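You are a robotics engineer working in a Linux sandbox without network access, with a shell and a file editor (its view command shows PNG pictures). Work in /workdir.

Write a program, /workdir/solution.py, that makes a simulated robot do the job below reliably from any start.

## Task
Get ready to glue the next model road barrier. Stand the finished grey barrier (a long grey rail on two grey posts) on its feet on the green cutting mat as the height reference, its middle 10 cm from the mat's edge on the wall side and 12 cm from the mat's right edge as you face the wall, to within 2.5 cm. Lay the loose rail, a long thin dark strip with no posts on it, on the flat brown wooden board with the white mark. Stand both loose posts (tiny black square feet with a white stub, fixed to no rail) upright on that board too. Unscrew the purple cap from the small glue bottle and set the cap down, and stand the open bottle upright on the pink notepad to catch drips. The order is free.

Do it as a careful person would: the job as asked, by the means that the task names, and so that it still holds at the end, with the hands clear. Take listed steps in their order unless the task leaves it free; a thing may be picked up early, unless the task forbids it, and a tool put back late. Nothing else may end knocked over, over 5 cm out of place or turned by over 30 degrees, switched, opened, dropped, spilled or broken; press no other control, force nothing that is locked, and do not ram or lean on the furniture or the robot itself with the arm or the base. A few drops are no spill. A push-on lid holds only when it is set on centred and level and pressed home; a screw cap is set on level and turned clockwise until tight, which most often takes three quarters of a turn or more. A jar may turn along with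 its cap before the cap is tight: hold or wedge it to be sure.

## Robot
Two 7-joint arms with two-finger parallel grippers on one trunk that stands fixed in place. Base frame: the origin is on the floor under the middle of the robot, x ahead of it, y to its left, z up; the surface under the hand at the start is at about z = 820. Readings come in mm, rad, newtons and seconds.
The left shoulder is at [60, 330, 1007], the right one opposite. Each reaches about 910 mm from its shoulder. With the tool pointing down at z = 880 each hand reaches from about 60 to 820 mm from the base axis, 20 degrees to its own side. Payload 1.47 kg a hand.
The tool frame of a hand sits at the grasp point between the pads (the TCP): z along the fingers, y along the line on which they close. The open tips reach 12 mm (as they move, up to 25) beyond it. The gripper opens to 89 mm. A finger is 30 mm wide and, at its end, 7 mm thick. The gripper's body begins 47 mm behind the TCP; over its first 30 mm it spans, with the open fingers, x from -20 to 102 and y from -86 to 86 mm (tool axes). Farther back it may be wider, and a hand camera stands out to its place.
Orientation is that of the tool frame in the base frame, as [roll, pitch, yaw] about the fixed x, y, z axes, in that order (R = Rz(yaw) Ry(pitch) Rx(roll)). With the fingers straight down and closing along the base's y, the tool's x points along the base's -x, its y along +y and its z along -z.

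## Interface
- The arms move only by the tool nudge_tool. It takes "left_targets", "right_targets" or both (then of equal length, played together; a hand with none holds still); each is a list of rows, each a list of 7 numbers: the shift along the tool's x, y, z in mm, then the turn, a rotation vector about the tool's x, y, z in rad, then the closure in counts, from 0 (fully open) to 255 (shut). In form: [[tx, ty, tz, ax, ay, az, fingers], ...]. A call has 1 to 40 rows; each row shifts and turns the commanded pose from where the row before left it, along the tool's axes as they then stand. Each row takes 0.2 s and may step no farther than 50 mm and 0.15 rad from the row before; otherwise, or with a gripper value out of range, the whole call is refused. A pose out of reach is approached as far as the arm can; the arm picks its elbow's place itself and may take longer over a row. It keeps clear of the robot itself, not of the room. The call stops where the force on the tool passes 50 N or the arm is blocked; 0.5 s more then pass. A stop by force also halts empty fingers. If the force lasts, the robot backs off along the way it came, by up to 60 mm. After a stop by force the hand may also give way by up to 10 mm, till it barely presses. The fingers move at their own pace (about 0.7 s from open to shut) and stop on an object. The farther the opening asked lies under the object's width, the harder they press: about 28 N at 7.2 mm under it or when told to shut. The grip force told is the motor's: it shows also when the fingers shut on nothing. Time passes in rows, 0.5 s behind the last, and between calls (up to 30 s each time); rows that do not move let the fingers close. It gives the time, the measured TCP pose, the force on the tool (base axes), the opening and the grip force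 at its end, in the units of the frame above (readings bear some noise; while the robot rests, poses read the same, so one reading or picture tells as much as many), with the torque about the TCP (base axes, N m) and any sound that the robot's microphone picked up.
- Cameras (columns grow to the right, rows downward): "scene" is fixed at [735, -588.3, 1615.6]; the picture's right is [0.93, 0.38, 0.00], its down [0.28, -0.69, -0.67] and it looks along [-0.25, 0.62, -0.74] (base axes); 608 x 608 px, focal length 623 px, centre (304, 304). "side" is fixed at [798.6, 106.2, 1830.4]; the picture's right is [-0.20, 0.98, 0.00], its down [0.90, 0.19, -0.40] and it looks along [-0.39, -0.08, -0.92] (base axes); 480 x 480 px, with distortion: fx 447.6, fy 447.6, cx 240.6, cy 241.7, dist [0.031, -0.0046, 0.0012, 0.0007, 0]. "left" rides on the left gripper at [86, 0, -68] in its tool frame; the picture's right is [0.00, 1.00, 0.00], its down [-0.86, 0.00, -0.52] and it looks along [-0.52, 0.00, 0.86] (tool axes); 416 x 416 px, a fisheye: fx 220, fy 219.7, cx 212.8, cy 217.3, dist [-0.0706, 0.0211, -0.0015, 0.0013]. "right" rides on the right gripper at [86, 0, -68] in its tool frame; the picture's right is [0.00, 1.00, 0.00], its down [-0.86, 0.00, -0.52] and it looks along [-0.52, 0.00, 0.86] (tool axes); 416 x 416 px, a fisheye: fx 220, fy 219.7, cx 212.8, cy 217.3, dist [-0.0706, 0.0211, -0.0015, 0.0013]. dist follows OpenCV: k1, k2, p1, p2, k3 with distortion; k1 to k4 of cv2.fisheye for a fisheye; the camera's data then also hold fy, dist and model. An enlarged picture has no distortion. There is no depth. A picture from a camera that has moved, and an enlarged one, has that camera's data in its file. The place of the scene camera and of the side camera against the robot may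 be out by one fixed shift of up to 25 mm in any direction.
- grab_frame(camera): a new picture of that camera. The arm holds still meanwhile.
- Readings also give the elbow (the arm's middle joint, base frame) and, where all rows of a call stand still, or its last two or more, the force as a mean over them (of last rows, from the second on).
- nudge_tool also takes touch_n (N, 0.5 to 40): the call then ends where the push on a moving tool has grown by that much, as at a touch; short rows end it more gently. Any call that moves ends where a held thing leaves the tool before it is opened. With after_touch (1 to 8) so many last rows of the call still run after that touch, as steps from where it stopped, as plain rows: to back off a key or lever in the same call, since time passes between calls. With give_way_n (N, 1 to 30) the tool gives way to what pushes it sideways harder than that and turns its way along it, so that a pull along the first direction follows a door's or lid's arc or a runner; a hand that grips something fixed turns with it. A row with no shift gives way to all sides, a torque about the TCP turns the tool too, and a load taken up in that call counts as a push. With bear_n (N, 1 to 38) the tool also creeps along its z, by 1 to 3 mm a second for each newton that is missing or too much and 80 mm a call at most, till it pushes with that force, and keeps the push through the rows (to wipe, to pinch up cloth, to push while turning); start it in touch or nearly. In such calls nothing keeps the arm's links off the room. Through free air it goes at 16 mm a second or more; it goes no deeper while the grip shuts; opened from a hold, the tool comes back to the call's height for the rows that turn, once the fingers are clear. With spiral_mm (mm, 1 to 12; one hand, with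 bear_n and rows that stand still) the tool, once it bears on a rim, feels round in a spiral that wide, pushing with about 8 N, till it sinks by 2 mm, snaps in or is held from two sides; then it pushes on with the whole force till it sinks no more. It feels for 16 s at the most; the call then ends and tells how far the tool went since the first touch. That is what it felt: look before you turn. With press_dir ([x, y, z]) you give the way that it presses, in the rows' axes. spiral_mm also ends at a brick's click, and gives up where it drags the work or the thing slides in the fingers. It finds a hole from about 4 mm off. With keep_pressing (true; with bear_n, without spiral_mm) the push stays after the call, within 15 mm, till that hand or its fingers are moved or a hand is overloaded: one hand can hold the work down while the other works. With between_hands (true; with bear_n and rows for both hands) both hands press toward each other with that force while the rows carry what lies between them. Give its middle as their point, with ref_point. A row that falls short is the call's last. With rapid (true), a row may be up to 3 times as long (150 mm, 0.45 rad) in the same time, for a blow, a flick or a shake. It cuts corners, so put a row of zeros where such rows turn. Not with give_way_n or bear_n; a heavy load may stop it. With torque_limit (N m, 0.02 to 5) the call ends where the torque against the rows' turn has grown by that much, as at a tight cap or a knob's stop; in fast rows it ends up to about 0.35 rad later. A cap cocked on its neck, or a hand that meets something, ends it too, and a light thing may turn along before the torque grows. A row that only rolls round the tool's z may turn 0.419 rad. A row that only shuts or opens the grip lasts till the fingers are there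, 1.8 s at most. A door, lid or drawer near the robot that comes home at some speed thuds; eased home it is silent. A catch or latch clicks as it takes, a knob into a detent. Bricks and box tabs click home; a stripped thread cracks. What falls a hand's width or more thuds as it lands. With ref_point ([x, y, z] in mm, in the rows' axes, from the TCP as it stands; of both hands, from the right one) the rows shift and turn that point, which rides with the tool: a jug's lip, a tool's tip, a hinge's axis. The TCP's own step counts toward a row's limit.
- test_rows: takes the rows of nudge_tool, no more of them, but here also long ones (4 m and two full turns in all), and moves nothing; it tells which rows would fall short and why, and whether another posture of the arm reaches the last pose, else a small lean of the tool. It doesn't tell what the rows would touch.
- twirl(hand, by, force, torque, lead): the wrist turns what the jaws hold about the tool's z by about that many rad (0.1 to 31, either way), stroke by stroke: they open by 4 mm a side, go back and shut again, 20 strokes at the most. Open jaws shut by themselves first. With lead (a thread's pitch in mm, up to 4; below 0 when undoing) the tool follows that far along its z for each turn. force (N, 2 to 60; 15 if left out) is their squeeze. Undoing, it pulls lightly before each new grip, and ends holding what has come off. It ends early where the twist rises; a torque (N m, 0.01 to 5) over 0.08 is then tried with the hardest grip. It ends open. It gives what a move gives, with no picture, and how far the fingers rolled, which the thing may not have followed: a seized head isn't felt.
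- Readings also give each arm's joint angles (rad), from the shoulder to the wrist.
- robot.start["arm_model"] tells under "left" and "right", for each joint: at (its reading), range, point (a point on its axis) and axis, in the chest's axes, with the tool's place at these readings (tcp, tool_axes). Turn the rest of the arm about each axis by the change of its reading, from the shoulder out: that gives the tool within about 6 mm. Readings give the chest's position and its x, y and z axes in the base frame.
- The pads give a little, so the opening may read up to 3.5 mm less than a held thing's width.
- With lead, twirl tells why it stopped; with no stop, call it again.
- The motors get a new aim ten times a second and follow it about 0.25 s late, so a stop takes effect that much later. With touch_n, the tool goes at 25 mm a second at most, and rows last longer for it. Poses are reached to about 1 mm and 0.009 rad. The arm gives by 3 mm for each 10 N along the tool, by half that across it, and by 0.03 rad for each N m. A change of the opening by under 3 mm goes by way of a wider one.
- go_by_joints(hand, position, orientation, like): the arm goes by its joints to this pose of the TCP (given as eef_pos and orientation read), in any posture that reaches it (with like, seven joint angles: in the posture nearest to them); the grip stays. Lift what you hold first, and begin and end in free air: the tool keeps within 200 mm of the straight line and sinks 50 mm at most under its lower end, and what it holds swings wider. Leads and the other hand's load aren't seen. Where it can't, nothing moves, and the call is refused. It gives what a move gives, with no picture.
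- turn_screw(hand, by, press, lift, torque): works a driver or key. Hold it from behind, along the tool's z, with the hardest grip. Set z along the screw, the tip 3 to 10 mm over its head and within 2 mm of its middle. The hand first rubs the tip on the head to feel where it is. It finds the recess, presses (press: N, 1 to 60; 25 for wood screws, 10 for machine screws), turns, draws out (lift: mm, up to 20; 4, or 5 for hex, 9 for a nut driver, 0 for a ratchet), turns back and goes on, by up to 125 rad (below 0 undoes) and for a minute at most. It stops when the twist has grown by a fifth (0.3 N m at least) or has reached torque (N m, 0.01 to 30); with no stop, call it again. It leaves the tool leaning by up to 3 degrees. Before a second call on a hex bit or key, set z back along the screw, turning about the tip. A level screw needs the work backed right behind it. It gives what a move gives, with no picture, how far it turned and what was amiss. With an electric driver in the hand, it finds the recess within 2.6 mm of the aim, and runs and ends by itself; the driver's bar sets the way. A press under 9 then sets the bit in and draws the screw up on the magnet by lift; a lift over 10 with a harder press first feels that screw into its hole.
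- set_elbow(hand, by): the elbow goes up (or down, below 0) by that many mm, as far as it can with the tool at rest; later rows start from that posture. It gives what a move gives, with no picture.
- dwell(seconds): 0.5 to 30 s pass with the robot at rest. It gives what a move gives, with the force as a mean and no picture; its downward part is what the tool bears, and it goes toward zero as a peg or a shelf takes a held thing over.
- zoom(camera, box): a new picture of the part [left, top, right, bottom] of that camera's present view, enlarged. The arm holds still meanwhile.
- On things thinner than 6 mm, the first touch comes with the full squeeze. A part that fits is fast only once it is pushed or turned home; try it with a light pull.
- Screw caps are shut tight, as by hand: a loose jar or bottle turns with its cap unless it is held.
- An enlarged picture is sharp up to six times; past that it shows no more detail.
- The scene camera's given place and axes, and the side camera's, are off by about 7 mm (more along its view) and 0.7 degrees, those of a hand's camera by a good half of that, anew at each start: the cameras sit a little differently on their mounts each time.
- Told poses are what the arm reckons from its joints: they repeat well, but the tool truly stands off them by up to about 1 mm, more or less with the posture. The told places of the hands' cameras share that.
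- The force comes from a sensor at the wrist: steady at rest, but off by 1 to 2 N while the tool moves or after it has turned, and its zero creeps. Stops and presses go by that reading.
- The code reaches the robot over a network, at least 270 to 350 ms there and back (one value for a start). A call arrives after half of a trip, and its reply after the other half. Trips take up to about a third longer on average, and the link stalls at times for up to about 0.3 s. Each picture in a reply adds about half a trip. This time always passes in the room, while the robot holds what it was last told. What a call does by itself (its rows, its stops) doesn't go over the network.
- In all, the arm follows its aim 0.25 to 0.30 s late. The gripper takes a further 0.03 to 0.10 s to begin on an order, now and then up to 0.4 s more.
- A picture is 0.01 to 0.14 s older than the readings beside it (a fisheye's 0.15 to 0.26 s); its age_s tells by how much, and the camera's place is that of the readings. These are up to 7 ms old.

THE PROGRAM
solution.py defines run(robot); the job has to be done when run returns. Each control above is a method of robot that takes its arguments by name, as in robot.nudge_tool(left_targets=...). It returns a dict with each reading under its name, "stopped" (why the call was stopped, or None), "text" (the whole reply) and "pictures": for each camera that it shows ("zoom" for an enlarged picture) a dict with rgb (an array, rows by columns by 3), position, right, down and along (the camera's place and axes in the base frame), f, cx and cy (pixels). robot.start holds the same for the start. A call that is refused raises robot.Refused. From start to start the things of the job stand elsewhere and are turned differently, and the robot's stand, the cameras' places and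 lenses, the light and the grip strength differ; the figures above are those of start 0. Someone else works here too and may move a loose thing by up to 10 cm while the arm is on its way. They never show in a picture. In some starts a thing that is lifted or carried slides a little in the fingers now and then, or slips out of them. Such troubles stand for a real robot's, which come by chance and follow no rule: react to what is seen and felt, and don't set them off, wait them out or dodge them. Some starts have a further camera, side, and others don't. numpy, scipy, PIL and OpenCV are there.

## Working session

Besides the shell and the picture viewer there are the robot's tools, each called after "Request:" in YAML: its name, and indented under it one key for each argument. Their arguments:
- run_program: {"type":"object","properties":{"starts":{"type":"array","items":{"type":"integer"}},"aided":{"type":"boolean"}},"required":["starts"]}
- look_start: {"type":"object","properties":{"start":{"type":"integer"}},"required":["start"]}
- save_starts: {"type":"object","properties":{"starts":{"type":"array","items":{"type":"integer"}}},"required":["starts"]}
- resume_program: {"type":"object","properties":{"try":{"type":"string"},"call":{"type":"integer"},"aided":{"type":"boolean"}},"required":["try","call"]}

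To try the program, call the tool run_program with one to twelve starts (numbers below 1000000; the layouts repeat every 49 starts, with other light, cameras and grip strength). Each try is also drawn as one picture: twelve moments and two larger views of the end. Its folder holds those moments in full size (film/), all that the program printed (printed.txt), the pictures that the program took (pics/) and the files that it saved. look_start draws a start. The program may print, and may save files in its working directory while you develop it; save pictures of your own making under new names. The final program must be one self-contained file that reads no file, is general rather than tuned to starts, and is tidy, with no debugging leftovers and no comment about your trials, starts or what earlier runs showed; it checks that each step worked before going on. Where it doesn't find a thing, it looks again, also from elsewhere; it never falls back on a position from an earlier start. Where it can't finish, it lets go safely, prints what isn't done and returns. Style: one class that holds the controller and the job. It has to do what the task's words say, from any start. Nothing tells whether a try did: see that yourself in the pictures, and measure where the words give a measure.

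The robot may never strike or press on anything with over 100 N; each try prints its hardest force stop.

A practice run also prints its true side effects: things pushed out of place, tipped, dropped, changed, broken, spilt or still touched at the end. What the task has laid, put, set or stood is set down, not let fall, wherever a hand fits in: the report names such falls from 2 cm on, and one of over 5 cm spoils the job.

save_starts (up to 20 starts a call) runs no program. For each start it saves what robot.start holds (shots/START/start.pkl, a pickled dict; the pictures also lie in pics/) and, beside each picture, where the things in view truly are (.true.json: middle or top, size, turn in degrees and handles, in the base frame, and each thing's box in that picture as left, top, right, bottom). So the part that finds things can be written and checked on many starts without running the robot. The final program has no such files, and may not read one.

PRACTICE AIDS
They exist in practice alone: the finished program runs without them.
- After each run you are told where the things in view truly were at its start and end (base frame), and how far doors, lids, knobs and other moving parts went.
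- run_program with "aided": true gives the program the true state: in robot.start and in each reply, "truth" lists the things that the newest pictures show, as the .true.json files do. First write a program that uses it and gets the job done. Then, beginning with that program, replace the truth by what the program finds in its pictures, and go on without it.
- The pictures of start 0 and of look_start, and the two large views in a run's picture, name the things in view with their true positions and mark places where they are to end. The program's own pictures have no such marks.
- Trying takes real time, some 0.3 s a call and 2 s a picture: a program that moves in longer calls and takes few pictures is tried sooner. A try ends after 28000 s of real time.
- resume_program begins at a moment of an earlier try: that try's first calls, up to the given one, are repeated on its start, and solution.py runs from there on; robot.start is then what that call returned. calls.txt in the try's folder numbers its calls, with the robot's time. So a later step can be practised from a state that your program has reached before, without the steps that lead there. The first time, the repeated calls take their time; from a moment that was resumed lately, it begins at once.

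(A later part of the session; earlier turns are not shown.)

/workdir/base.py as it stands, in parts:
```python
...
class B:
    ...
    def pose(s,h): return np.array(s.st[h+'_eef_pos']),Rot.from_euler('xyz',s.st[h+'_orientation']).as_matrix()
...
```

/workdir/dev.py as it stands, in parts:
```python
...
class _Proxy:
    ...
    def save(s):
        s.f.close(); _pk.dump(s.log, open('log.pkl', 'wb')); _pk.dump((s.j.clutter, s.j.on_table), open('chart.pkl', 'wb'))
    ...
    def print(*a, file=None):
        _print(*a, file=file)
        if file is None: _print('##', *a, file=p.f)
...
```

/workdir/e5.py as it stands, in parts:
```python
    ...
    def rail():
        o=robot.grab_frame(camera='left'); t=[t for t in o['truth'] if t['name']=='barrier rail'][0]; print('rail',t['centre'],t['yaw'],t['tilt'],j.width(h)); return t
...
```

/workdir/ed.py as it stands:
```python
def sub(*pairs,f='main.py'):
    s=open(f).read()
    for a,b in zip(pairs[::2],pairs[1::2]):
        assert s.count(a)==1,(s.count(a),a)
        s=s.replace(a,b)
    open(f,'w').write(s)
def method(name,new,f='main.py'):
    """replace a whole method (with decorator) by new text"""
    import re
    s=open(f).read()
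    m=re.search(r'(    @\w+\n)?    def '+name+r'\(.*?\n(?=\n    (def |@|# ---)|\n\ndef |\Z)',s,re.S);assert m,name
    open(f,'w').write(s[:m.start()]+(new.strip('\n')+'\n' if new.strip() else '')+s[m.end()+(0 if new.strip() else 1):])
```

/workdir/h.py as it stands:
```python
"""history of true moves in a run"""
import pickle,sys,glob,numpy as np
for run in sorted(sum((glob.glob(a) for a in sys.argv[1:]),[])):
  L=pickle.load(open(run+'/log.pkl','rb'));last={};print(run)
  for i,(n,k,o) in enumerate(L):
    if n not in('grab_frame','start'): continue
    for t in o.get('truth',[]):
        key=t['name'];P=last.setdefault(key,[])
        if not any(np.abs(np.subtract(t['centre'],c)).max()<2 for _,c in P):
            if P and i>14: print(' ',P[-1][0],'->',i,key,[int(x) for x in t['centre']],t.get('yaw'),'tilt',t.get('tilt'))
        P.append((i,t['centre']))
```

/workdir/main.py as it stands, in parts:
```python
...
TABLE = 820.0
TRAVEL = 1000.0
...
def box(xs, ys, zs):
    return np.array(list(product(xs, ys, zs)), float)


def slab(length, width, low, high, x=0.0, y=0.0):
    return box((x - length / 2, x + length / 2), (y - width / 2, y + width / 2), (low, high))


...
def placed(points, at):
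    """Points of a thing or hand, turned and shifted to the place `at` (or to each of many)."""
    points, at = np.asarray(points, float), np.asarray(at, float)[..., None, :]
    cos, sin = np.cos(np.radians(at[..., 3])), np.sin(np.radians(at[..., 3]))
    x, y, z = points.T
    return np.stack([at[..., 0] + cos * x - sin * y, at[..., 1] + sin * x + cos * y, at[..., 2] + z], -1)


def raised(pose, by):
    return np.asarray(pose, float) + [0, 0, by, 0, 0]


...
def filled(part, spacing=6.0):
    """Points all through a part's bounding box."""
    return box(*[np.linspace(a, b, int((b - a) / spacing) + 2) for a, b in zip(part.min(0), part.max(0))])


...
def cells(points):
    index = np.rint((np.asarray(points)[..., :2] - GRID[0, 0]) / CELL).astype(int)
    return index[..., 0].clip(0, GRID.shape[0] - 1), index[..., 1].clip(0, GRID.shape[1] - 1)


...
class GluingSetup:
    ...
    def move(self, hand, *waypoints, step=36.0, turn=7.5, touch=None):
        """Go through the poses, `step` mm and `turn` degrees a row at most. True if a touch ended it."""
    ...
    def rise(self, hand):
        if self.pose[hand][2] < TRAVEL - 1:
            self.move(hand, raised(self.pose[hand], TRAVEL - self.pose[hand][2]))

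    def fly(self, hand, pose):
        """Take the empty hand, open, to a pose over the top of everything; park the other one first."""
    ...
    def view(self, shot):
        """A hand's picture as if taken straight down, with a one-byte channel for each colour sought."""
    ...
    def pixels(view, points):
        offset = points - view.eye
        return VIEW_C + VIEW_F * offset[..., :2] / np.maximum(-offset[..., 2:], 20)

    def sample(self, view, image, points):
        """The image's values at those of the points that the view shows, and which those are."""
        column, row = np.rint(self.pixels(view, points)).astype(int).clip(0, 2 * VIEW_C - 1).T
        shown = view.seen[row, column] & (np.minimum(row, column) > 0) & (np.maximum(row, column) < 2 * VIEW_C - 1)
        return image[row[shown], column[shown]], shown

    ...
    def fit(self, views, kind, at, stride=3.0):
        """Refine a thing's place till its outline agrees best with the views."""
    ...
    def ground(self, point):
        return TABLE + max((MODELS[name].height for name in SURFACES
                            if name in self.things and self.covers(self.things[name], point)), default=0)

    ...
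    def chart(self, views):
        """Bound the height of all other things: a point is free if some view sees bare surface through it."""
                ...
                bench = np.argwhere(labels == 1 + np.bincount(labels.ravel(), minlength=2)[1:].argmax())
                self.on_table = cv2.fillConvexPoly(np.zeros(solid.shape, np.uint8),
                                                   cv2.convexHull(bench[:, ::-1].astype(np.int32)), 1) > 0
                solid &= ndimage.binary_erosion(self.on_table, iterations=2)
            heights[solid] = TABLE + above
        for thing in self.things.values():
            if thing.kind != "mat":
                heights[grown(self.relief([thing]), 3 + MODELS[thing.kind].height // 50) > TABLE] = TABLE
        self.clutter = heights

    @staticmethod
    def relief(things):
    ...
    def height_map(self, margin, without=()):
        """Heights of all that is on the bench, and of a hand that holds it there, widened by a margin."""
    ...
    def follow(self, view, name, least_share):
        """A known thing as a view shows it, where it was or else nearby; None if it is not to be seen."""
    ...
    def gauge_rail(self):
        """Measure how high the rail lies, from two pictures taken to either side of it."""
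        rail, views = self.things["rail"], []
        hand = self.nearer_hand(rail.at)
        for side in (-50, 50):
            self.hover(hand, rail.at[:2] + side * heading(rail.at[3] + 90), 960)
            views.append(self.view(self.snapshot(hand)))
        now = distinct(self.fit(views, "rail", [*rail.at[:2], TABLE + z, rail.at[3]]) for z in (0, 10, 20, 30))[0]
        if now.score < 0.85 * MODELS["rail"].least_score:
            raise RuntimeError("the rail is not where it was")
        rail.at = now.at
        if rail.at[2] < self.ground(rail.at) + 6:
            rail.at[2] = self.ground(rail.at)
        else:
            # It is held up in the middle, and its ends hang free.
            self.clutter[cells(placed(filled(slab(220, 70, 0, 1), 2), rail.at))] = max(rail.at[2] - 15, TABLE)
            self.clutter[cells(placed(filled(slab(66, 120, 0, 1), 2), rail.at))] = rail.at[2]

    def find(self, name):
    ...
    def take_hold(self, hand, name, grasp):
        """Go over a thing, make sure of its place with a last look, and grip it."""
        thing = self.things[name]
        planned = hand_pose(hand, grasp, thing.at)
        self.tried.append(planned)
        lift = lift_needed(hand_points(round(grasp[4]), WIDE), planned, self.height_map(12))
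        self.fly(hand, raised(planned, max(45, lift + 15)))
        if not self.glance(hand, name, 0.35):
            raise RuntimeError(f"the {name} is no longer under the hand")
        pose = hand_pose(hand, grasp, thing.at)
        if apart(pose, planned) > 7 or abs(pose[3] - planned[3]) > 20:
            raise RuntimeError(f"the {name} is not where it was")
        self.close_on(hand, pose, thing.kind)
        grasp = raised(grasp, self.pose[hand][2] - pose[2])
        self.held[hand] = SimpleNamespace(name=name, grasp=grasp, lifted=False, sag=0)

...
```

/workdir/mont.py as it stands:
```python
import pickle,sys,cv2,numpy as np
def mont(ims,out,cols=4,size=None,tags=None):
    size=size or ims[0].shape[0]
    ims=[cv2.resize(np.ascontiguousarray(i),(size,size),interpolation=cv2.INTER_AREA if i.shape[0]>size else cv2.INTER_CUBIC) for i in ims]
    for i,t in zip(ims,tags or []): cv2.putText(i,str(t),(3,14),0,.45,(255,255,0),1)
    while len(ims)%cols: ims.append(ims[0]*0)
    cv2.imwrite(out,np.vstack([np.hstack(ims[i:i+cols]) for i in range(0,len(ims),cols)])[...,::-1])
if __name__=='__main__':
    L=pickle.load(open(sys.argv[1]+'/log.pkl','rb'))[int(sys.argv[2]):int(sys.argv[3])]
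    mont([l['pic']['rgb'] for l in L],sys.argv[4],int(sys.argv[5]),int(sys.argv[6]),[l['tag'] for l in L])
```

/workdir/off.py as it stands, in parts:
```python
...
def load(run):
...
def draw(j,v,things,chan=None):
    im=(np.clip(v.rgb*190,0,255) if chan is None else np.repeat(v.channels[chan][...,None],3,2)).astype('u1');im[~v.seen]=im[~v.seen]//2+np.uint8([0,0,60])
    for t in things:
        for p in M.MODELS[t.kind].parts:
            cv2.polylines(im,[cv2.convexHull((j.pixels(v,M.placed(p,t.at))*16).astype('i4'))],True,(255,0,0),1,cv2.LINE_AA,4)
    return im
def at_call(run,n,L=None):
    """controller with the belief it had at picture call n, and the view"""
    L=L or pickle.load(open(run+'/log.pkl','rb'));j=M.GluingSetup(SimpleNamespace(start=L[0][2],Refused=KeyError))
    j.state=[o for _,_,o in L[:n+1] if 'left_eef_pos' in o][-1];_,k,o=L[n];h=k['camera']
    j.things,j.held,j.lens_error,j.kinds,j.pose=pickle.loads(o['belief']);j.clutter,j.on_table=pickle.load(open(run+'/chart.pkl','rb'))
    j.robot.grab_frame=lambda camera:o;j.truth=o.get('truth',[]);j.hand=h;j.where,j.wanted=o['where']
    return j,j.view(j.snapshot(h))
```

```bash
cd /workdir && python3 h.py 'runs/022_*' | grep -E "^runs| barrier rail"; grep -E " rail |rail$" runs/022_start69/trace.txt | cut -c1-140 | grep -v -E "park|elbow|fly" | head -32; python3 - <<'E'
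from off import *
from PIL import Image
ims=[]
for r in('runs/022_start74','runs/022_start69'):
    L=pickle.load(open(r+'/log.pkl','rb'));n=max(i for i,x in enumerate(L) if x[0]=='grab_frame');j,v=at_call(r,n,L)
    H=j.height_map(0)-820;ims.append(cv2.applyColorMap(np.clip(H*5,0,255).astype('u1'),cv2.COLORMAP_JET)[30:160,150:330,::-1])
Image.fromarray(np.hstack(ims)).resize((1440,520),0).save('my/a.png')
E
```

```text
runs/022_start69
  139 -> 151 barrier rail [338, 284, 840] -91.0 tilt 10
runs/022_start70
  142 -> 155 barrier rail [558, 227, 831] -89.0 tilt 0
  163 -> 173 barrier rail [572, 111, 848] -88.0 tilt 0
  173 -> 179 barrier rail [573, 112, 831] -88.0 tilt 0
runs/022_start71
  114 -> 126 barrier rail [414, 177, 839] -91.0 tilt 10
runs/022_start72
  122 -> 135 barrier rail [480, 179, 840] -87.0 tilt 10
runs/022_start73
  167 -> 179 barrier rail [480, 218, 831] -100.0 tilt 180
  185 -> 195 barrier rail [504, 120, 848] -85.0 tilt 180
  195 -> 202 barrier rail [505, 121, 831] -85.0 tilt 180
runs/022_start74
  139 -> 152 barrier rail [424, 114, 838] -89.0 tilt 9
  160 -> 168 barrier rail [520, -9, 847] -91.0 tilt 9
  168 -> 175 barrier rail [521, -9, 830] -91.0 tilt 0
130 rail grab_frame left glance<find
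132 rail grab_frame left glance<find
134 rail grab_frame left gauge_rail<put_in_place
136 rail grab_frame left gauge_rail<put_in_place
139 rail grab_frame left glance<take_hold
140 318 rail close_on<take_hold l 1  [330.3, 317.3, 902.8, -89.4, 15.2] F [0.3, -0.6, 0.3] w 88.8 0.1  
141 320 rail grip<close_on l 2  [330.3, 317.2, 902.7, -89.4, 15.2] F [0.1, -0.5, 0.1] w 21.6 0.0  
142 322 rail close_on<take_hold l 9 T [329.9, 317.0, 862.1, -89.4, 15.2] F [0.2, 0.2, 0.1] w 21.6 0.1  
143 325 rail feel_down<close_on l 10 T [329.8, 318.1, 851.2, -89.4, 15.2] F [0.2, -0.2, 0.0] w 21.6 0.0  
144 327 rail grip<close_on l 2  [329.8, 318.1, 851.3, -89.4, 15.2] F [0.1, -0.3, 0.4] w 10.5 24.9  
145 328 rail _dropping<deliver l 3  [329.7, 317.7, 871.9, -89.4, 15.2] F [0.1, 0.0, 0.1] w 10.5 24.8  
146 331 rail _dropping<deliver l 10  [347.7, 159.4, 872.9, -89.5, 15.4] F [0.0, 0.0, -0.1] w 21.9 0.1  
## Trouble: test drop rail
151 rail grab_frame left glance<find
153 rail grab_frame left glance<find
155 rail grab_frame left gauge_rail<put_in_place
157 rail grab_frame left gauge_rail<put_in_place
159 rail grab_frame left glance<take_hold
160 354 rail close_on<take_hold l 1  [336.7, 229.7, 892.0, -90.4, 15.3] F [0.1, 0.0, -0.2] w 88.8 0.0  
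161 356 rail grip<close_on l 2  [336.7, 229.7, 892.0, -90.4, 15.3] F [-0.1, -0.1, 0.0] w 21.6 0.0  
162 358 rail close_on<take_hold l 7 T [336.6, 229.8, 857.1, -90.5, 15.3] F [-0.1, 0.0, -0.1] w 21.6 0.1  
163 361 rail feel_down<close_on l 10 T [336.9, 229.7, 846.3, -90.5, 15.3] F [0.0, -0.1, 0.1] w 21.6 0.1  
164 363 rail grip<close_on l 2  [337.1, 229.7, 846.8, -90.4, 15.3] F [0.4, 0.0, 0.8] w 5.1 23.3  
165 364 rail grip<close_on l 2  [337.0, 229.8, 846.7, -90.4, 15.3] F [0.1, -0.1, 0.1] w 21.9 0.0  
## Trouble: the fingers missed the rail
238 rail grab_frame left glance<find
240 rail grab_frame left gauge_rail<put_in_place
242 rail grab_frame left gauge_rail<put_in_place
## Trouble: no hand can take the rail to its place
246 rail grab_frame left glance<find
248 rail grab_frame left gauge_rail<put_in_place
250 rail grab_frame left gauge_rail<put_in_place
```

View /workdir/my/a.png

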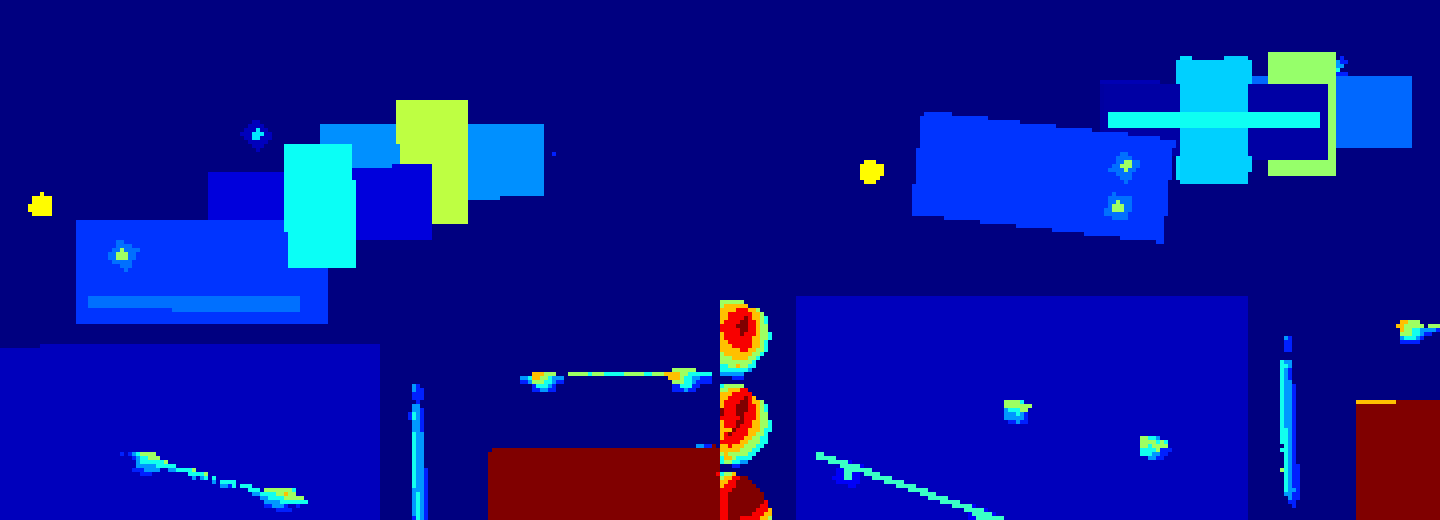

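```bash
cd /workdir && python3 h.py 'runs/022_start7[12]' | grep -E "^runs|glue"; grep -B2 "fell short" runs/022_start71/trace.txt | cut -c1-300; grep -E "bottle grab|^##|bottle fly<take" runs/022_start72/trace.txt | head -32 | cut -c1-110
```

```text
runs/022_start71
  52 -> 91 super glue cap [354, -106, 830] -167.0 tilt 90
  230 -> 243 super glue cap [355, -98, 836] 178.0 tilt 0
  247 -> 258 super glue bottle [471, -346, 862] -87.0 tilt 0
  260 -> 269 super glue bottle [463, -514, 893] -95.0 tilt 0
  269 -> 275 super glue bottle [464, -514, 872] -95.0 tilt 0
runs/022_start72
  50 -> 87 super glue cap [488, -133, 830] 167.0 tilt 90
  95 -> 106 super glue bottle [569, -430, 843] -175.0 tilt 89
  227 -> 241 super glue cap [512, -138, 830] 167.0 tilt 90
95 229 cap park<fly r 8  [400.1, -400.2, 1029.8, -0.1, 9.9] F [-0.7, 0.2, -2.3] w 88.9 0.1  
96 233 cap fly<take_hold l 17  [371.2, 79.6, 950.3, -47.4, -11.8] F [0.2, 0.3, -0.5] w 88.9 0.0  ['left hand out of reach, approached as far as the arm can: row 11 (row 11: joint 1, 6 at its end (1 is at the shoulder); short by 22.0 mm and 0.052 rad)']
## Trouble: the left hand fell short of its aim
97 234  rise<park l 2  [370.5, 81.2, 962.7, -47.4, -11.4] F [0.1, 0.1, -0.9] w 88.9 0.0  ['left hand out of reach, approached as far as the arm can: row 1 (row 1: joint 1, 6 at its end (1 is at the shoulder); short by 13.0 mm and 0.0 rad)']
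98 235 bottle rise<park l 2  [369.9, 82.0, 971.6, -47.4, -11.3] F [0.1, 0.2, -1.1] w 88.9 0.1  ['left hand out of reach, approached as far as the arm can: row 1 (row 1: joint 1, 6 at its end (1 is at the shoulder); short by 10.0 mm and 0.0 rad)']
## Trouble: the left hand fell short of its aim
99 236  rise<park l 1  [369.3, 83.3, 980.4, -47.4, -11.2] F [0.0, 0.3, -0.7] w 88.9 0.0  ['left hand out of reach, approached as far as the arm can: row 1 (row 1: joint 1, 6 at its end (1 is at the shoulder); short by 19.0 mm and 0.0 rad)']
100 237 bottle rise<park l 1  [368.4, 84.2, 990.0, -47.4, -10.7] F [0.3, 0.1, -0.7] w 88.9 0.2  ['left hand out of reach, approached as far as the arm can: row 1 (row 1: joint 1, 6 at its end (1 is at the shoulder); short by 10.0 mm and 0.0 rad)']
## Trouble: the left hand fell short of its aim
## Trouble: the fingers missed the barrier
## Trouble: test drop barrier
## Trouble: test drop cap
## Trouble: no hand can take the cap to its place
91 bottle grab_frame right glance<find
93 bottle grab_frame right glance<find
94 222 bottle fly<take_hold r 10  [532.5, -159.1, 904.8, 0.1, -0.1] F [0.1, -0.1, 0.0] w 88.8 0.0  
95 bottle grab_frame right glance<take_hold
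## Trouble: test drop bottle
106 bottle grab_frame right glance<find
107 249 bottle fly<take_hold r 13  [568.9, -420.1, 892.5, -84.9, -24.7] F [-0.2, -0.2, 0.2] w 88.8 0.1  
108 bottle grab_frame right glance<take_hold
## Trouble: the bottle is not where it was
## Trouble: test drop rail
## Trouble: the fingers met something on their way to the rail
## Trouble: test drop first post
## Trouble: test drop second post
## Trouble: the bottle is not where it was
## Trouble: the bottle is not where it was
275 bottle grab_frame right glance<find
276 593 bottle fly<take_hold r 14  [567.8, -418.9, 892.2, -84.5, -25.1] F [-0.3, 0.3, -0.1] w 88.8 0.0  
277 bottle grab_frame right glance<take_hold
## Trouble: the bottle is not where it was
281 bottle grab_frame right glance<find
282 606 bottle fly<take_hold r 14  [568.7, -420.4, 892.5, -85.2, -24.8] F [-0.2, 0.2, -0.2] w 88.8 0.0  
283 bottle grab_frame right glance<take_hold
## Trouble: the bottle is not where it was
## Trouble: no hand can take the rail to its place
## Trouble: no hand can take the rail to its place
## Trouble: the bottle is not where it was
## Trouble: the bottle is not where it was
321 bottle grab_frame right glance<find
```

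```bash
cd /workdir && python3 - <<'E'
from off import *
run='runs/022_start72';L=pickle.load(open(run+'/log.pkl','rb'));ims=[]
for n in(106,108,277):
    j,v=at_call(run,n,L);t=j.things['bottle'];print(t.kind,t.at,v.eye)
    a=j.fit([v],t.kind,t.at);f=j.follow(v,'bottle',.35);print(a,f)
    u,w=j.pixels(v,t.at[:3]+[0,0,13]).astype(int);R=200;u,w=np.clip([u,w],R,740-R);c=np.s_[w-R:w+R,u-R:u+R]
    ims+=[draw(j,v,[t])[c],draw(j,v,[f],'glue')[c]]
mont(ims,'my/a.png',4,350,['']*6)
E
```

```text
open bottle [ 544.4 -451.3  830.    -2.5] [ 545.6 -454.6 1054.9]
namespace(kind='open bottle', at=array([ 541.6, -453.6,  830. ,   -2.5]), score=np.float64(-0.12674385626617846), share=np.float64(1.0)) namespace(kind='fallen open bottle', at=array([ 568.4, -420.1,  830. ,  275.2]), score=np.float64(0.9221120048965736), share=np.float64(1.0))
fallen open bottle [ 568.4 -420.1  830.   275.2] [ 575.1 -527.8  925.7]
namespace(kind='fallen open bottle', at=array([ 566.4, -409. ,  830. ,  273. ]), score=np.float64(0.7222545843159459), share=np.float64(0.438548979082778)) namespace(kind='fallen open bottle', at=array([ 566.4, -409. ,  830. ,  273. ]), score=np.float64(0.7222545843159459), share=np.float64(0.438548979082778))
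fallen open bottle [ 568.4 -419.6  830.   275.3] [ 574.6 -526.7  924.7]
namespace(kind='fallen open bottle', at=array([ 566.5, -409. ,  830. ,  273. ]), score=np.float64(0.7060381765455189), share=np.float64(0.43555758683729434)) namespace(kind='fallen open bottle', at=array([ 566.5, -409. ,  830. ,  273. ]), score=np.float64(0.7060381765455189), share=np.float64(0.43555758683729434))
```

View /workdir/my/a.png

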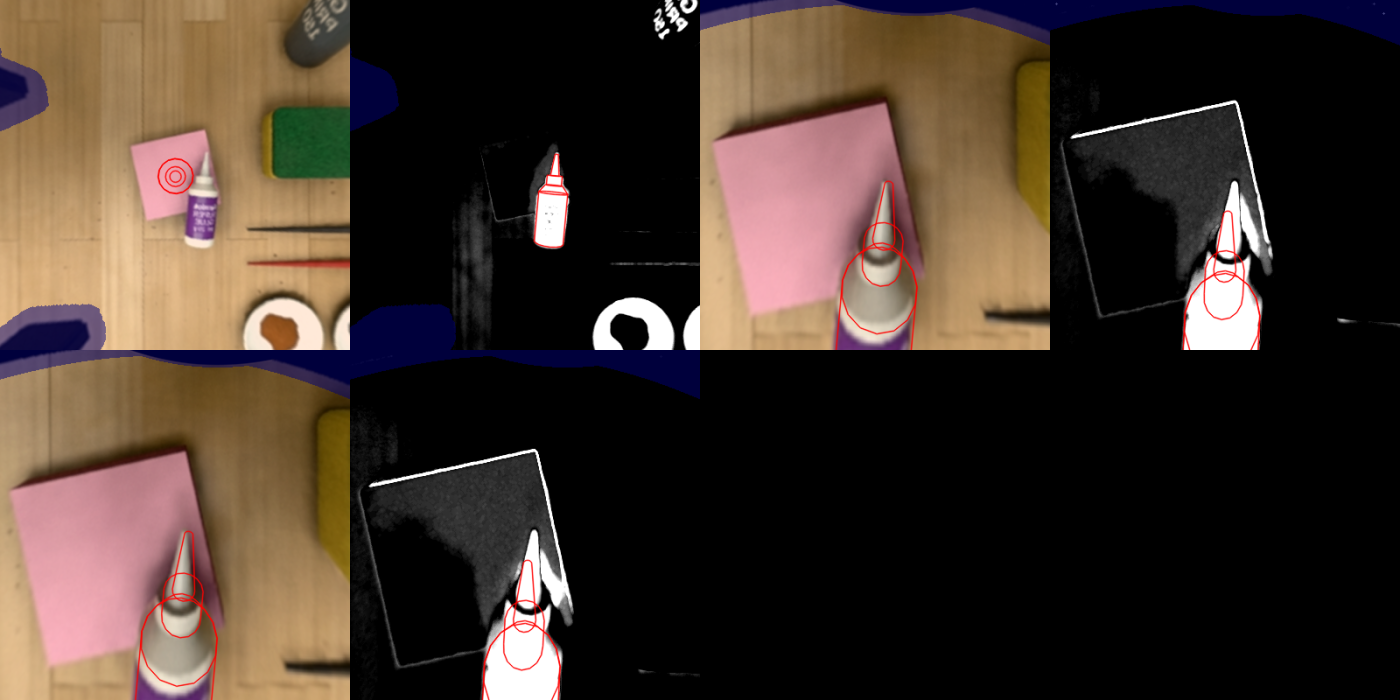

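```bash
cd /workdir && cat t3.py; python3 - <<'E'
from off import *
import json
# what the survey's chart says beside the rail's middle
for run in sorted(glob.glob('runs/01[89]_*'))[:9]:
    j,shots,L=load(run);n=[i for i,x in enumerate(L) if x[0]=='grab_frame' and 'glance' in x[2]['where'][0]][0]
    j.things,_,j.lens_error,_,_=pickle.loads(L[n][2]['belief'])
    j.chart([j.view(s) for s in shots if s.n<n]);r=j.things['rail']
    print(run,r.at,[int(np.median(j.clutter[M.cells(M.placed(M.filled(M.slab(30,10,0,1,y=y),2),r.at))]))-820 for y in(-50,-40,-30,-20,20,30,40,50)])
E
```

```text
from off import *
ims=[]
for run in sorted(sum((glob.glob(a) for a in sys.argv[1:]),[])):
    j,shots,L=load(run);truth=shots[0].truth;t0=time.time();j.state=L[0][2]
    sets=[[shots[i] for i in ((2,3,4,7,8,9) if '005' in run else range(2,8))],[]];j.look_round=lambda s:sets.pop(0)
    G=j.gather;C={}
    def gather(V,kind):
        if kind not in C:
            m=M.MODELS[kind];C[kind]=fs=G(V,kind);print(' |',kind[:4],*[f"{t.score:.2f}/{np.linalg.norm(err(t,truth)):.0f}" for t in fs[:4]],end='')
        return C[kind]
    j.gather=gather;print(run[5:],end='')
    j.survey();print(' z',j.things['rail'].at[2].round(1) if 'rail' in j.things else '',len(j.things),max(np.linalg.norm(err(t,truth)) for t in j.things.values()).round(1),round(time.time()-t0),'s')
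    im=cv2.applyColorMap(np.clip((j.clutter-820)*3,0,255).astype('u1'),cv2.COLORMAP_TURBO)[...,::-1].copy();im[~j.on_table]=90;im[(j.relief(j.things.values())>820)&(j.clutter==820)]//=2;ims.append(cv2.resize(im[::-1,::-1],None,fx=1.4,fy=1.4,interpolation=0))
while len(ims)%3: ims.append(ims[0]*0)
cv2.imwrite('my/a.png',np.vstack([np.hstack(ims[i:i+3]) for i in range(0,len(ims),3)])[...,::-1])
runs/018_start20 [328.7 381.2 848.9  90. ] [0, 0, 0, 0, 0, 0, 0, 0]
runs/018_start21 [479.  278.8 844.9  90. ] [0, 0, 0, 0, 0, 0, 8, 8]
runs/018_start22 [380.7 281.3 845.   90. ] [0, 0, 0, 0, 0, 0, 8, 0]
runs/018_start23 [431.6 278.1 850.   90. ] [0, 0, 0, 0, 0, 0, 0, 14]
runs/018_start24 [432.7 329.  848.   89.7] [0, 0, 0, 0, 0, 0, 0, 20]
runs/018_start25 [378.8 231.7 846.7  90.1] [0, 0, 0, 0, 0, 0, 0, 0]
runs/018_start26 [480.3 279.8 850.6  90. ] [0, 0, 0, 0, 0, 0, 8, 14]
runs/018_start27 [431.5 283.3 844.9  89.8] [0, 0, 0, 0, 0, 0, 0, 0]
runs/019_start17 [430.5 329.8 848.1  90. ] [0, 0, 0, 0, 0, 0, 0, 8]
```

```bash
cd /workdir && python3 - <<'E'
from ed import *
sub('''            rail.at[2] = self.ground(rail.at)
        else:
            # It is held up in the middle, and its ends hang free.
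            self.clutter[cells(placed(filled(slab(220, 70, 0, 1), 2), rail.at))] = max(rail.at[2] - 15, TABLE)
            self.clutter[cells(placed(filled(slab(66, 120, 0, 1), 2), rail.at))] = rail.at[2]
''','''            rail.at[2] = self.ground(rail.at)
''',
'''        self.clutter = heights

''','''        rail = self.things.get("rail")
        if rail and rail.at[2] > self.ground(rail.at) + 10:
            # Its ends hang free, and what holds its middle up may look just like the bench.
            heights[cells(placed(filled(slab(220, 70, 0, 1), 2), rail.at))] = TABLE
            heights[cells(placed(filled(slab(66, 120, 0, 1), 2), rail.at))] = rail.at[2] + 3
        self.clutter = heights

''',
'''"""Measure how high the rail lies, from two pictures''','''"""Measure how high the rail's middle lies, from two pictures''',
'''        if self.pose[hand][2] < TRAVEL - 1:
            self.move(hand, raised(self.pose[hand], TRAVEL - self.pose[hand][2]))
''','''        x, y, z, facing, tilt = self.pose[hand]
        if z < TRAVEL - 1:
            self.move(hand, [x, y, TRAVEL, facing, max(tilt, 10)])
''',
'''        self.fly(hand, raised(planned, max(45, lift + 15)))
''','''        self.fly(hand, [*raised(planned, max(45, lift + 15))[:4], max(planned[4], 0)])
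''')
E
(cat main.py; echo "DROPS={'bottle':1,'cap':1,'rail':1};MODE='any'"; cat drop.py dev.py) > solution.py
```

```text
(no output)
```

Request:
run_program:
  starts: [118,120,121,123,75,76]
  aided: true

```text
start 118: the program ran to its end; ended at 577 s after 266 calls; force stops 0; side effects: none; picture: runs/023_start118/film.png
truly, at the start (base frame, mm): grey model barrier middle [304.0, -140.0, 829.0], turned -90.0 degrees; cutting mat middle [665.0, 100.0, 821.0], turned -90.0 degrees; barrier rail middle [330.0, 380.0, 852.0], turned -90.0 degrees; diorama base board middle [393.0, 121.0, 824.0], turned -96.0 degrees; super glue bottle middle [430.0, -60.0, 862.0], turned -90.0 degrees; sticky notes middle [386.0, -369.0, 825.0], turned 127.0 degrees; barrier post middle [269.0, 169.0, 829.0], turned 177.0 degrees; barrier post middle [297.0, 19.0, 829.0], turned -34.0 degrees; super glue cap middle [430.0, -60.0, 892.0], turned -90.0 degrees; pigment dish middle [550.0, -190.0, 826.0], turned -90.0 degrees; sanding block middle [330.0, 380.0, 835.0], turned 0.0 degrees; glued barrier rail middle [640.0, 159.0, 836.0], turned -106.0 degrees; glued barrier post middle [630.0, 91.0, 832.0], turned -100.0 degrees; brown paint dish middle [640.0, -190.0, 826.0], turned -90.0 degrees; red paint brush middle [630.0, -260.0, 825.0], turned 0.0 degrees; glued barrier post middle [666.0, 225.0, 832.0], turned -106.0 degrees
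truly, at the end (base frame, mm): grey model barrier middle [716.0, -7.0, 832.0], turned -100.0 degrees; cutting mat middle [665.0, 100.0, 821.0], turned -90.0 degrees; barrier rail middle [362.0, 121.0, 831.0], turned -96.0 degrees; diorama base board middle [393.0, 121.0, 824.0], turned -96.0 degrees; super glue bottle middle [387.0, -370.0, 872.0], turned -83.0 degrees; sticky notes middle [386.0, -369.0, 825.0], turned 127.0 degrees; barrier post middle [407.0, 40.0, 838.0], turned 174.0 degrees; barrier post middle [423.0, 198.0, 838.0], turned -36.0 degrees; primer spray button middle [580.0, -485.0, 972.0], slid to -0.0 (shut 0.0, open 3.0); sanding block middle [330.0, 380.0, 835.0], turned 0.0 degrees; primer can middle [580.0, -485.0, 891.0], turned -90.0 degrees; scouring sponge middle [580.0, -380.0, 836.0]; rusty model barrier middle [550.0, 560.0, 829.0], turned -90.0 degrees; pencil middle [640.0, 365.0, 824.0], turned 2.0 degrees; pigment dish middle [550.0, -190.0, 826.0], turned -90.0 degrees; black pigment brush middle [630.0, -295.0, 825.0], turned 0.0 degrees
truly, parts that move: primer spray button slides from 0 (shut) to 3 (open) mm: -0 at the start, -0 to -0 on the way, -0 at the end; height gauge head slides from 0 (shut) to 95 (open) mm: 60 at the start, 60 to 60 on the way, 60 at the end
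Trouble: the barrier is no longer under the hand
Trouble: test topple cap
Trouble: the cap is not where it was
Trouble: test drop bottle
Trouble: test drop rail
Everything is in its place.

start 120: the program ran to its end; ended at 598 s after 297 calls; force stops 0; side effects: none; picture: runs/023_start120/film.png
truly, at the start (base frame, mm): grey model barrier middle [377.0, -290.0, 829.0], turned -90.0 degrees; cutting mat middle [715.0, 0.0, 821.0], turned -90.0 degrees; barrier rail middle [380.0, 280.0, 852.0], turned -90.0 degrees; diorama base board middle [490.0, 50.0, 824.0], turned -90.0 degrees; super glue bottle middle [480.0, -160.0, 862.0], turned -90.0 degrees; sticky notes middle [461.0, -515.0, 825.0], turned 45.0 degrees; barrier post middle [352.0, 31.0, 829.0], turned -24.0 degrees; barrier post middle [342.0, -38.0, 829.0], turned -23.0 degrees; super glue cap middle [480.0, -160.0, 892.0], turned -90.0 degrees; pigment dish middle [600.0, -290.0, 826.0], turned -90.0 degrees; sanding block middle [380.0, 280.0, 835.0], turned 0.0 degrees; brown paint dish middle [690.0, -290.0, 826.0], turned -90.0 degrees; scouring sponge middle [630.0, -480.0, 836.0]; red paint brush middle [680.0, -360.0, 825.0], turned 0.0 degrees; primer spray button middle [630.0, -585.0, 972.0], slid to -0.0 (shut 0.0, open 3.0); glued barrier rail middle [690.0, 59.0, 836.0], turned -106.0 degrees
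truly, at the end (base frame, mm): grey model barrier middle [767.0, -105.0, 832.0], turned -120.0 degrees; cutting mat middle [715.0, 0.0, 821.0], turned -90.0 degrees; barrier rail middle [387.0, 237.0, 848.0], turned -98.0 degrees; diorama base board middle [490.0, 50.0, 824.0], turned -90.0 degrees; super glue bottle middle [463.0, -515.0, 872.0], turned -81.0 degrees; sticky notes middle [461.0, -515.0, 825.0], turned 45.0 degrees; barrier post middle [473.0, 131.0, 838.0], turned -30.0 degrees; barrier post middle [470.0, -30.0, 838.0], turned -30.0 degrees; sanding block middle [380.0, 280.0, 835.0], turned 0.0 degrees; rusty model barrier middle [600.0, 460.0, 829.0], turned -90.0 degrees; primer spray button middle [630.0, -585.0, 972.0], slid to -0.0 (shut 0.0, open 3.0); pigment dish middle [600.0, -290.0, 826.0], turned -90.0 degrees; scouring sponge middle [630.0, -480.0, 836.0]; super glue cap middle [355.0, -143.0, 836.0], turned 156.0 degrees; primer can middle [630.0, -585.0, 891.0], turned -90.0 degrees; black pigment brush middle [680.0, -395.0, 825.0], turned 0.0 degrees
truly, parts that move: primer spray button slides from 0 (shut) to 3 (open) mm: -0 at the start, -0 to -0 on the way, -0 at the end; height gauge head slides from 0 (shut) to 95 (open) mm: 60 at the start, 60 to 60 on the way, 60 at the end
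Trouble: test topple cap
Trouble: the cap is not where it was
Trouble: test drop bottle
Trouble: test drop rail
Trouble: the rail is not where it was
Trouble: the rail is not where it was
Trouble: the rail is not where it was
Trouble: the rail is not where it was
Trouble: the rail is not where it was
Trouble: the rail is not where it was
Trouble: the rail is not where it was
Not seen in its place: rail

start 121: the program ran to its end; ended at 643 s after 307 calls; force stops 0; side effects: super glue tipped; super glue/cap tipped; picture: runs/023_start121/film.png
truly, at the start (base frame, mm): grey model barrier middle [422.0, -259.0, 829.0], turned -90.0 degrees; cutting mat middle [765.0, 0.0, 821.0], turned -90.0 degrees; barrier rail middle [430.0, 280.0, 852.0], turned -90.0 degrees; diorama base board middle [553.0, 68.0, 824.0], turned 90.0 degrees; super glue bottle middle [530.0, -160.0, 862.0], turned -90.0 degrees; sticky notes middle [544.0, -451.0, 825.0], turned -12.0 degrees; barrier post middle [395.0, 53.0, 829.0], turned -60.0 degrees; barrier post middle [360.0, -53.0, 829.0], turned -58.0 degrees; super glue cap middle [530.0, -160.0, 892.0], turned -90.0 degrees; pigment dish middle [650.0, -290.0, 826.0], turned -90.0 degrees; sanding block middle [430.0, 280.0, 835.0], turned 0.0 degrees; brown paint dish middle [740.0, -290.0, 826.0], turned -90.0 degrees; primer spray button middle [680.0, -585.0, 972.0], slid to -0.0 (shut 0.0, open 3.0); scouring sponge middle [680.0, -480.0, 836.0]; red paint brush middle [730.0, -360.0, 825.0], turned 0.0 degrees; black pigment brush middle [730.0, -395.0, 825.0], turned 0.0 degrees
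truly, at the end (base frame, mm): grey model barrier middle [816.0, -104.0, 832.0], turned -150.0 degrees; cutting mat middle [765.0, 0.0, 821.0], turned -90.0 degrees; barrier rail middle [580.0, 65.0, 831.0], turned -89.0 degrees; diorama base board middle [553.0, 67.0, 824.0], turned 91.0 degrees; super glue bottle middle [612.0, -379.0, 834.0], turned 14.0 degrees; sticky notes middle [498.0, -426.0, 825.0], turned -11.0 degrees; barrier post middle [533.0, 146.0, 838.0], turned -59.0 degrees; barrier post middle [535.0, -10.0, 838.0], turned -59.0 degrees; sanding block middle [430.0, 280.0, 835.0], turned 0.0 degrees; rusty model barrier middle [650.0, 460.0, 829.0], turned -90.0 degrees; super glue cap middle [420.0, -142.0, 836.0], turned 121.0 degrees; primer spray button middle [680.0, -585.0, 972.0], slid to -0.0 (shut 0.0, open 3.0); pigment dish middle [650.0, -290.0, 826.0], turned -90.0 degrees; scouring sponge middle [680.0, -480.0, 836.0]; primer can middle [680.0, -585.0, 891.0], turned -90.0 degrees; black pigment brush middle [730.0, -395.0, 825.0], turned 0.0 degrees
truly, parts that move: primer spray button slides from 0 (shut) to 3 (open) mm: -0 at the start, -0 to -0 on the way, -0 at the end; height gauge head slides from 0 (shut) to 95 (open) mm: 60 at the start, 60 to 60 on the way, 60 at the end
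Trouble: test topple cap
Trouble: test drop bottle
Trouble: no hand can take the bottle to its place
Trouble: test drop rail
Trouble: the rail has slid down in the fingers
Trouble: no hand can take the bottle to its place
Trouble: no hand can take the bottle to its place
Trouble: no hand can take the bottle to its place
Trouble: no hand can take the bottle to its place
Trouble: no hand can take the bottle to its place
Trouble: no hand can take the bottle to its place
Trouble: no hand can take the bottle to its place
Trouble: no hand can take the bottle to its place
Trouble: no hand can take the bottle to its place
Trouble: no hand can take the bottle to its place
Trouble: no hand can take the bottle to its place
Trouble: no hand can take the bottle to its place
Not seen in its place: cap, bottle

start 123: the program ran to its end; ended at 641 s after 308 calls; force stops 0; side effects: rail tipped; super glue/cap tipped; picture: runs/023_start123/film.png
truly, at the start (base frame, mm): grey model barrier middle [324.0, -88.0, 829.0], turned -90.0 degrees; cutting mat middle [715.0, -50.0, 821.0], turned -90.0 degrees; barrier rail middle [380.0, 230.0, 852.0], turned -90.0 degrees; diorama base board middle [490.0, 0.0, 824.0], turned -90.0 degrees; super glue bottle middle [480.0, -210.0, 862.0], turned -90.0 degrees; sticky notes middle [430.0, -398.0, 825.0], turned 170.0 degrees; barrier post middle [353.0, 54.0, 829.0], turned -139.0 degrees; barrier post middle [377.0, -38.0, 829.0], turned 62.0 degrees; sanding block middle [380.0, 230.0, 835.0], turned 0.0 degrees; super glue cap middle [480.0, -210.0, 892.0], turned -90.0 degrees; glued barrier rail middle [690.0, 9.0, 836.0], turned -106.0 degrees; glued barrier post middle [680.0, -58.0, 832.0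], turned -100.0 degrees; glued barrier post middle [716.0, 76.0, 832.0], turned -106.0 degrees; pencil middle [690.0, 215.0, 824.0], turned 2.0 degrees
truly, at the end (base frame, mm): grey model barrier middle [763.0, -156.0, 832.0], turned -110.0 degrees; cutting mat middle [715.0, -50.0, 821.0], turned -90.0 degrees; barrier rail middle [457.0, -15.0, 831.0], turned -91.0 degrees; diorama base board middle [502.0, -96.0, 824.0], turned -91.0 degrees; super glue bottle middle [432.0, -398.0, 872.0], turned -110.0 degrees; sticky notes middle [430.0, -399.0, 825.0], turned 171.0 degrees; barrier post middle [526.0, -15.0, 838.0], turned -122.0 degrees; barrier post middle [482.0, -175.0, 838.0], turned 30.0 degrees; sanding block middle [380.0, 230.0, 835.0], turned 0.0 degrees; rusty model barrier middle [600.0, 410.0, 829.0], turned -90.0 degrees; pigment dish middle [600.0, -340.0, 826.0], turned -90.0 degrees; scouring sponge middle [630.0, -530.0, 836.0]; super glue cap middle [356.0, -130.0, 836.0], turned -53.0 degrees; primer can middle [630.0, -635.0, 891.0], turned -90.0 degrees; red paint brush middle [680.0, -410.0, 825.0], turned 0.0 degrees; brown paint dish middle [690.0, -340.0, 826.0], turned -90.0 degrees
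truly, parts that move: primer spray button slides from 0 (shut) to 3 (open) mm: -0 at the start, -0 to -0 on the way, -0 at the end; height gauge head slides from 0 (shut) to 95 (open) mm: 60 at the start, 60 to 60 on the way, 60 at the end
Trouble: test topple cap
Trouble: test drop bottle
Trouble: test drop rail
Trouble: stopped in row 17 (left hand): the held thing left the tool; the commanded pose is now the measured one
Trouble: no hand can take the rail to its place
Trouble: no hand can take the rail to its place
Trouble: no hand can take the rail to its place
Trouble: no hand can take the rail to its place
Trouble: no hand can take the rail to its place
Trouble: no hand can take the rail to its place
Not seen in its place: rail

start 75: the program ran to its end; ended at 601 s after 284 calls; force stops 0; side effects: rail tipped; picture: runs/023_start75/film.png
truly, at the start (base frame, mm): grey model barrier middle [461.0, -295.0, 829.0], turned -90.0 degrees; cutting mat middle [815.0, 0.0, 821.0], turned -90.0 degrees; barrier rail middle [480.0, 280.0, 852.0], turned -90.0 degrees; diorama base board middle [605.0, 0.0, 824.0], turned -88.0 degrees; super glue bottle middle [580.0, -160.0, 862.0], turned -90.0 degrees; sticky notes middle [578.0, -489.0, 825.0], turned 94.0 degrees; barrier post middle [521.0, 78.0, 829.0], turned 61.0 degrees; barrier post middle [483.0, -46.0, 829.0], turned 143.0 degrees; super glue cap middle [580.0, -160.0, 892.0], turned -90.0 degrees; sanding block middle [480.0, 280.0, 835.0], turned 0.0 degrees
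truly, at the end (base frame, mm): grey model barrier middle [864.0, -106.0, 832.0], turned -150.0 degrees; cutting mat middle [815.0, 0.0, 821.0], turned -90.0 degrees; barrier rail middle [578.0, -2.0, 831.0], turned -87.0 degrees; diorama base board middle [607.0, 0.0, 824.0], turned -88.0 degrees; super glue bottle middle [580.0, -490.0, 872.0], turned -63.0 degrees; sticky notes middle [578.0, -489.0, 825.0], turned 94.0 degrees; barrier post middle [632.0, -79.0, 838.0], turned 63.0 degrees; barrier post middle [626.0, 80.0, 838.0], turned 152.0 degrees; sanding block middle [480.0, 280.0, 835.0], turned 0.0 degrees; super glue cap middle [483.0, -138.0, 836.0], turned 123.0 degrees; rusty model barrier middle [700.0, 460.0, 829.0], turned -90.0 degrees; primer spray button middle [730.0, -585.0, 972.0], slid to -0.0 (shut 0.0, open 3.0); pigment dish middle [700.0, -290.0, 826.0], turned -90.0 degrees; scouring sponge middle [730.0, -480.0, 836.0]; primer can middle [730.0, -585.0, 891.0], turned -90.0 degrees
truly, parts that move: primer spray button slides from 0 (shut) to 3 (open) mm: -0 at the start, -0 to -0 on the way, -0 at the end; height gauge head slides from 0 (shut) to 95 (open) mm: 60 at the start, 60 to 60 on the way, 60 at the end
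Trouble: test topple cap
Trouble: the right hand fell short of its aim
Trouble: test drop bottle
Trouble: test drop rail
Trouble: the rail slipped out of the fingers
Everything is in its place.

start 76: the program ran to its end; ended at 506 s after 237 calls; force stops 0; side effects: rail tipped; super glue/cap tipped; picture: runs/023_start76/film.png
truly, at the start (base frame, mm): grey model barrier middle [406.0, -228.0, 829.0], turned -90.0 degrees; cutting mat middle [765.0, 0.0, 821.0], turned -90.0 degrees; barrier rail middle [430.0, 280.0, 852.0], turned -90.0 degrees; diorama base board middle [505.0, 6.0, 824.0], turned -87.0 degrees; super glue bottle middle [530.0, -160.0, 862.0], turned -90.0 degrees; sticky notes middle [462.0, -484.0, 825.0], turned -83.0 degrees; barrier post middle [399.0, 57.0, 829.0], turned -91.0 degrees; barrier post middle [590.0, 3.0, 829.0], turned 27.0 degrees; super glue cap middle [530.0, -160.0, 892.0], turned -90.0 degrees; sanding block middle [430.0, 280.0, 835.0], turned 0.0 degrees
truly, at the end (base frame, mm): grey model barrier middle [815.0, -106.0, 832.0], turned -150.0 degrees; cutting mat middle [765.0, 0.0, 821.0], turned -90.0 degrees; barrier rail middle [479.0, 1.0, 831.0], turned -88.0 degrees; diorama base board middle [505.0, 6.0, 824.0], turned -87.0 degrees; super glue bottle middle [463.0, -483.0, 872.0], turned -112.0 degrees; sticky notes middle [462.0, -484.0, 825.0], turned -83.0 degrees; barrier post middle [524.0, 85.0, 838.0], turned -118.0 degrees; barrier post middle [531.0, -74.0, 838.0], turned 17.0 degrees; sanding block middle [430.0, 280.0, 835.0], turned 0.0 degrees; rusty model barrier middle [650.0, 460.0, 829.0], turned -90.0 degrees; primer spray button middle [680.0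, -585.0, 972.0], slid to -0.0 (shut 0.0, open 3.0); super glue cap middle [389.0, -127.0, 836.0], turned -25.0 degrees; pigment dish middle [650.0, -290.0, 826.0], turned -90.0 degrees; scouring sponge middle [680.0, -480.0, 836.0]; primer can middle [680.0, -585.0, 891.0], turned -90.0 degrees; black pigment brush middle [730.0, -395.0, 825.0], turned 0.0 degrees
truly, parts that move: primer spray button slides from 0 (shut) to 3 (open) mm: -0 at the start, -0 to -0 on the way, -0 at the end; height gauge head slides from 0 (shut) to 95 (open) mm: 60 at the start, 60 to 60 on the way, 60 at the end
Trouble: test topple cap
Trouble: test drop bottle
Trouble: test drop rail
Everything is in its place.
```

```bash
cd /workdir && python3 - <<'E'
from off import *
ims=[];tags=[]
for run in sorted(glob.glob('runs/023_*')):
  L=pickle.load(open(run+'/log.pkl','rb'))
  for n,(nm,k,o) in enumerate(L):
    if nm=='grab_frame' and o['where'][1]=='cap' and 'take_hold' in o['where'][0]:
        j,v=at_call(run,n,L);t=j.things['cap'];f=j.fit([v],t.kind,t.at)
        print(run,n,t.kind,round(f.score,2),[j.sample(v,v.rgb[...,0],M.placed(M.box([19.2],[-2,0,2],[z]),f.at))[0].mean().round(2).item().__round__(2) for z in(4,6,8,10,12,14,16)])
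        u,w=j.pixels(v,t.at[:3]+[0,0,13]).astype(int);R=70;ims+=[draw(j,v,[])[w-R:w+R,u-R:u+R]];tags+=[f'{run[-3:]} {n}']
run='runs/023_start120';L=pickle.load(open(run+'/log.pkl','rb'))
N=[n for n,(nm,k,o) in enumerate(L) if nm=='grab_frame' and 'gauge_rail' in o['where'][0]][-2:];V=[]
for n in N:
    j,v=at_call(run,n,L);t=j.things['rail'];V.append(v);u,w=j.pixels(v,t.at[:3]).astype(int);R=150;ims+=[draw(j,v,[t])[w-R:w+R,u-R:u+R]];tags+=[n]
print(t.at,[x for x in j.truth if x['name']=='barrier rail'][0]['tilt'],[(f.at,f.score) for f in [j.fit(V,'rail',[*t.at[:2],820+z,t.at[3]]) for z in(0,10,20,30)]])
mont(ims,'my/a.png',5,260,tags)
E
grep -B3 "rail is not" runs/023_start120/trace.txt | tail -8 | cut -c1-120;  grep -B2 "fell short" runs/023_start75/trace.txt | cut -c1-300
```

```text
runs/023_start118 94 fallen cap 0.98 [0.39, 0.39, 0.38, 0.38, 0.38, 0.38, 0.38]
runs/023_start118 111 fallen cap 0.91 [0.09, 0.04, 0.02, 0.02, 0.02, 0.01, 0.03]
runs/023_start118 244 fallen cap 0.98 [0.22, 0.24, 0.25, 0.26, 0.28, 0.28, 0.29]
runs/023_start120 86 fallen cap 0.95 [0.08, 0.05, 0.05, 0.05, 0.03, 0.03, 0.04]
runs/023_start120 202 fallen cap 0.95 [0.18, 0.21, 0.21, 0.21, 0.23, 0.23, 0.24]
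runs/023_start121 92 fallen cap 0.95 [0.18, 0.16, 0.13, 0.1, 0.08, 0.08, 0.09]
runs/023_start123 90 fallen cap 0.92 [0.14, 0.09, 0.08, 0.08, 0.07, 0.06, 0.07]
runs/023_start75 90 fallen cap 0.98 [0.24, 0.25, 0.25, 0.26, 0.26, 0.27, 0.27]
runs/023_start76 92 fallen cap 0.94 [0.16, 0.11, 0.11, 0.1, 0.09, 0.08, 0.08]
[390.2 257.  850.   82.3] 15 [(array([393.2, 248.7, 830.7,  78.7]), np.float64(0.5012343339232764)), (array([389.5, 246.3, 851.6,  85.3]), np.float64(0.506286851921805)), (array([390.4, 256.1, 847.7,  79.7]), np.float64(0.5033364933230658)), (array([389.6, 255.2, 849.3,  85.2]), np.float64(0.5082631453470147))]
282 573 rail fly<hover l 5  [281.5, 277.1, 959.9, -13.5, 15.2] F [-0.4, -0.6, 0.0] w 89.0 0.0  
283 rail grab_frame left gauge_rail<put_in_place
## Trouble: the rail is not where it was
--
289 rail grab_frame left gauge_rail<put_in_place
290 586 rail fly<hover l 5  [282.6, 277.7, 960.3, -13.5, 14.9] F [-0.3, -0.5, -0.5] w 89.0 0.0  
291 rail grab_frame left gauge_rail<put_in_place
## Trouble: the rail is not where it was
106 bottle grab_frame right glance<find
107 262 bottle fly<take_hold r 11  [576.9, -166.4, 928.1, -0.8, 0.3] F [0.6, 0.7, 0.5] w 88.9 0.2  ['right hand out of reach, approached as far as the arm can: row 10 (row 10: joint 6, 7 at its end (1 is at the shoulder); short by 8.0 mm and 0.017 rad)']
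## Trouble: the right hand fell short of its aim
```

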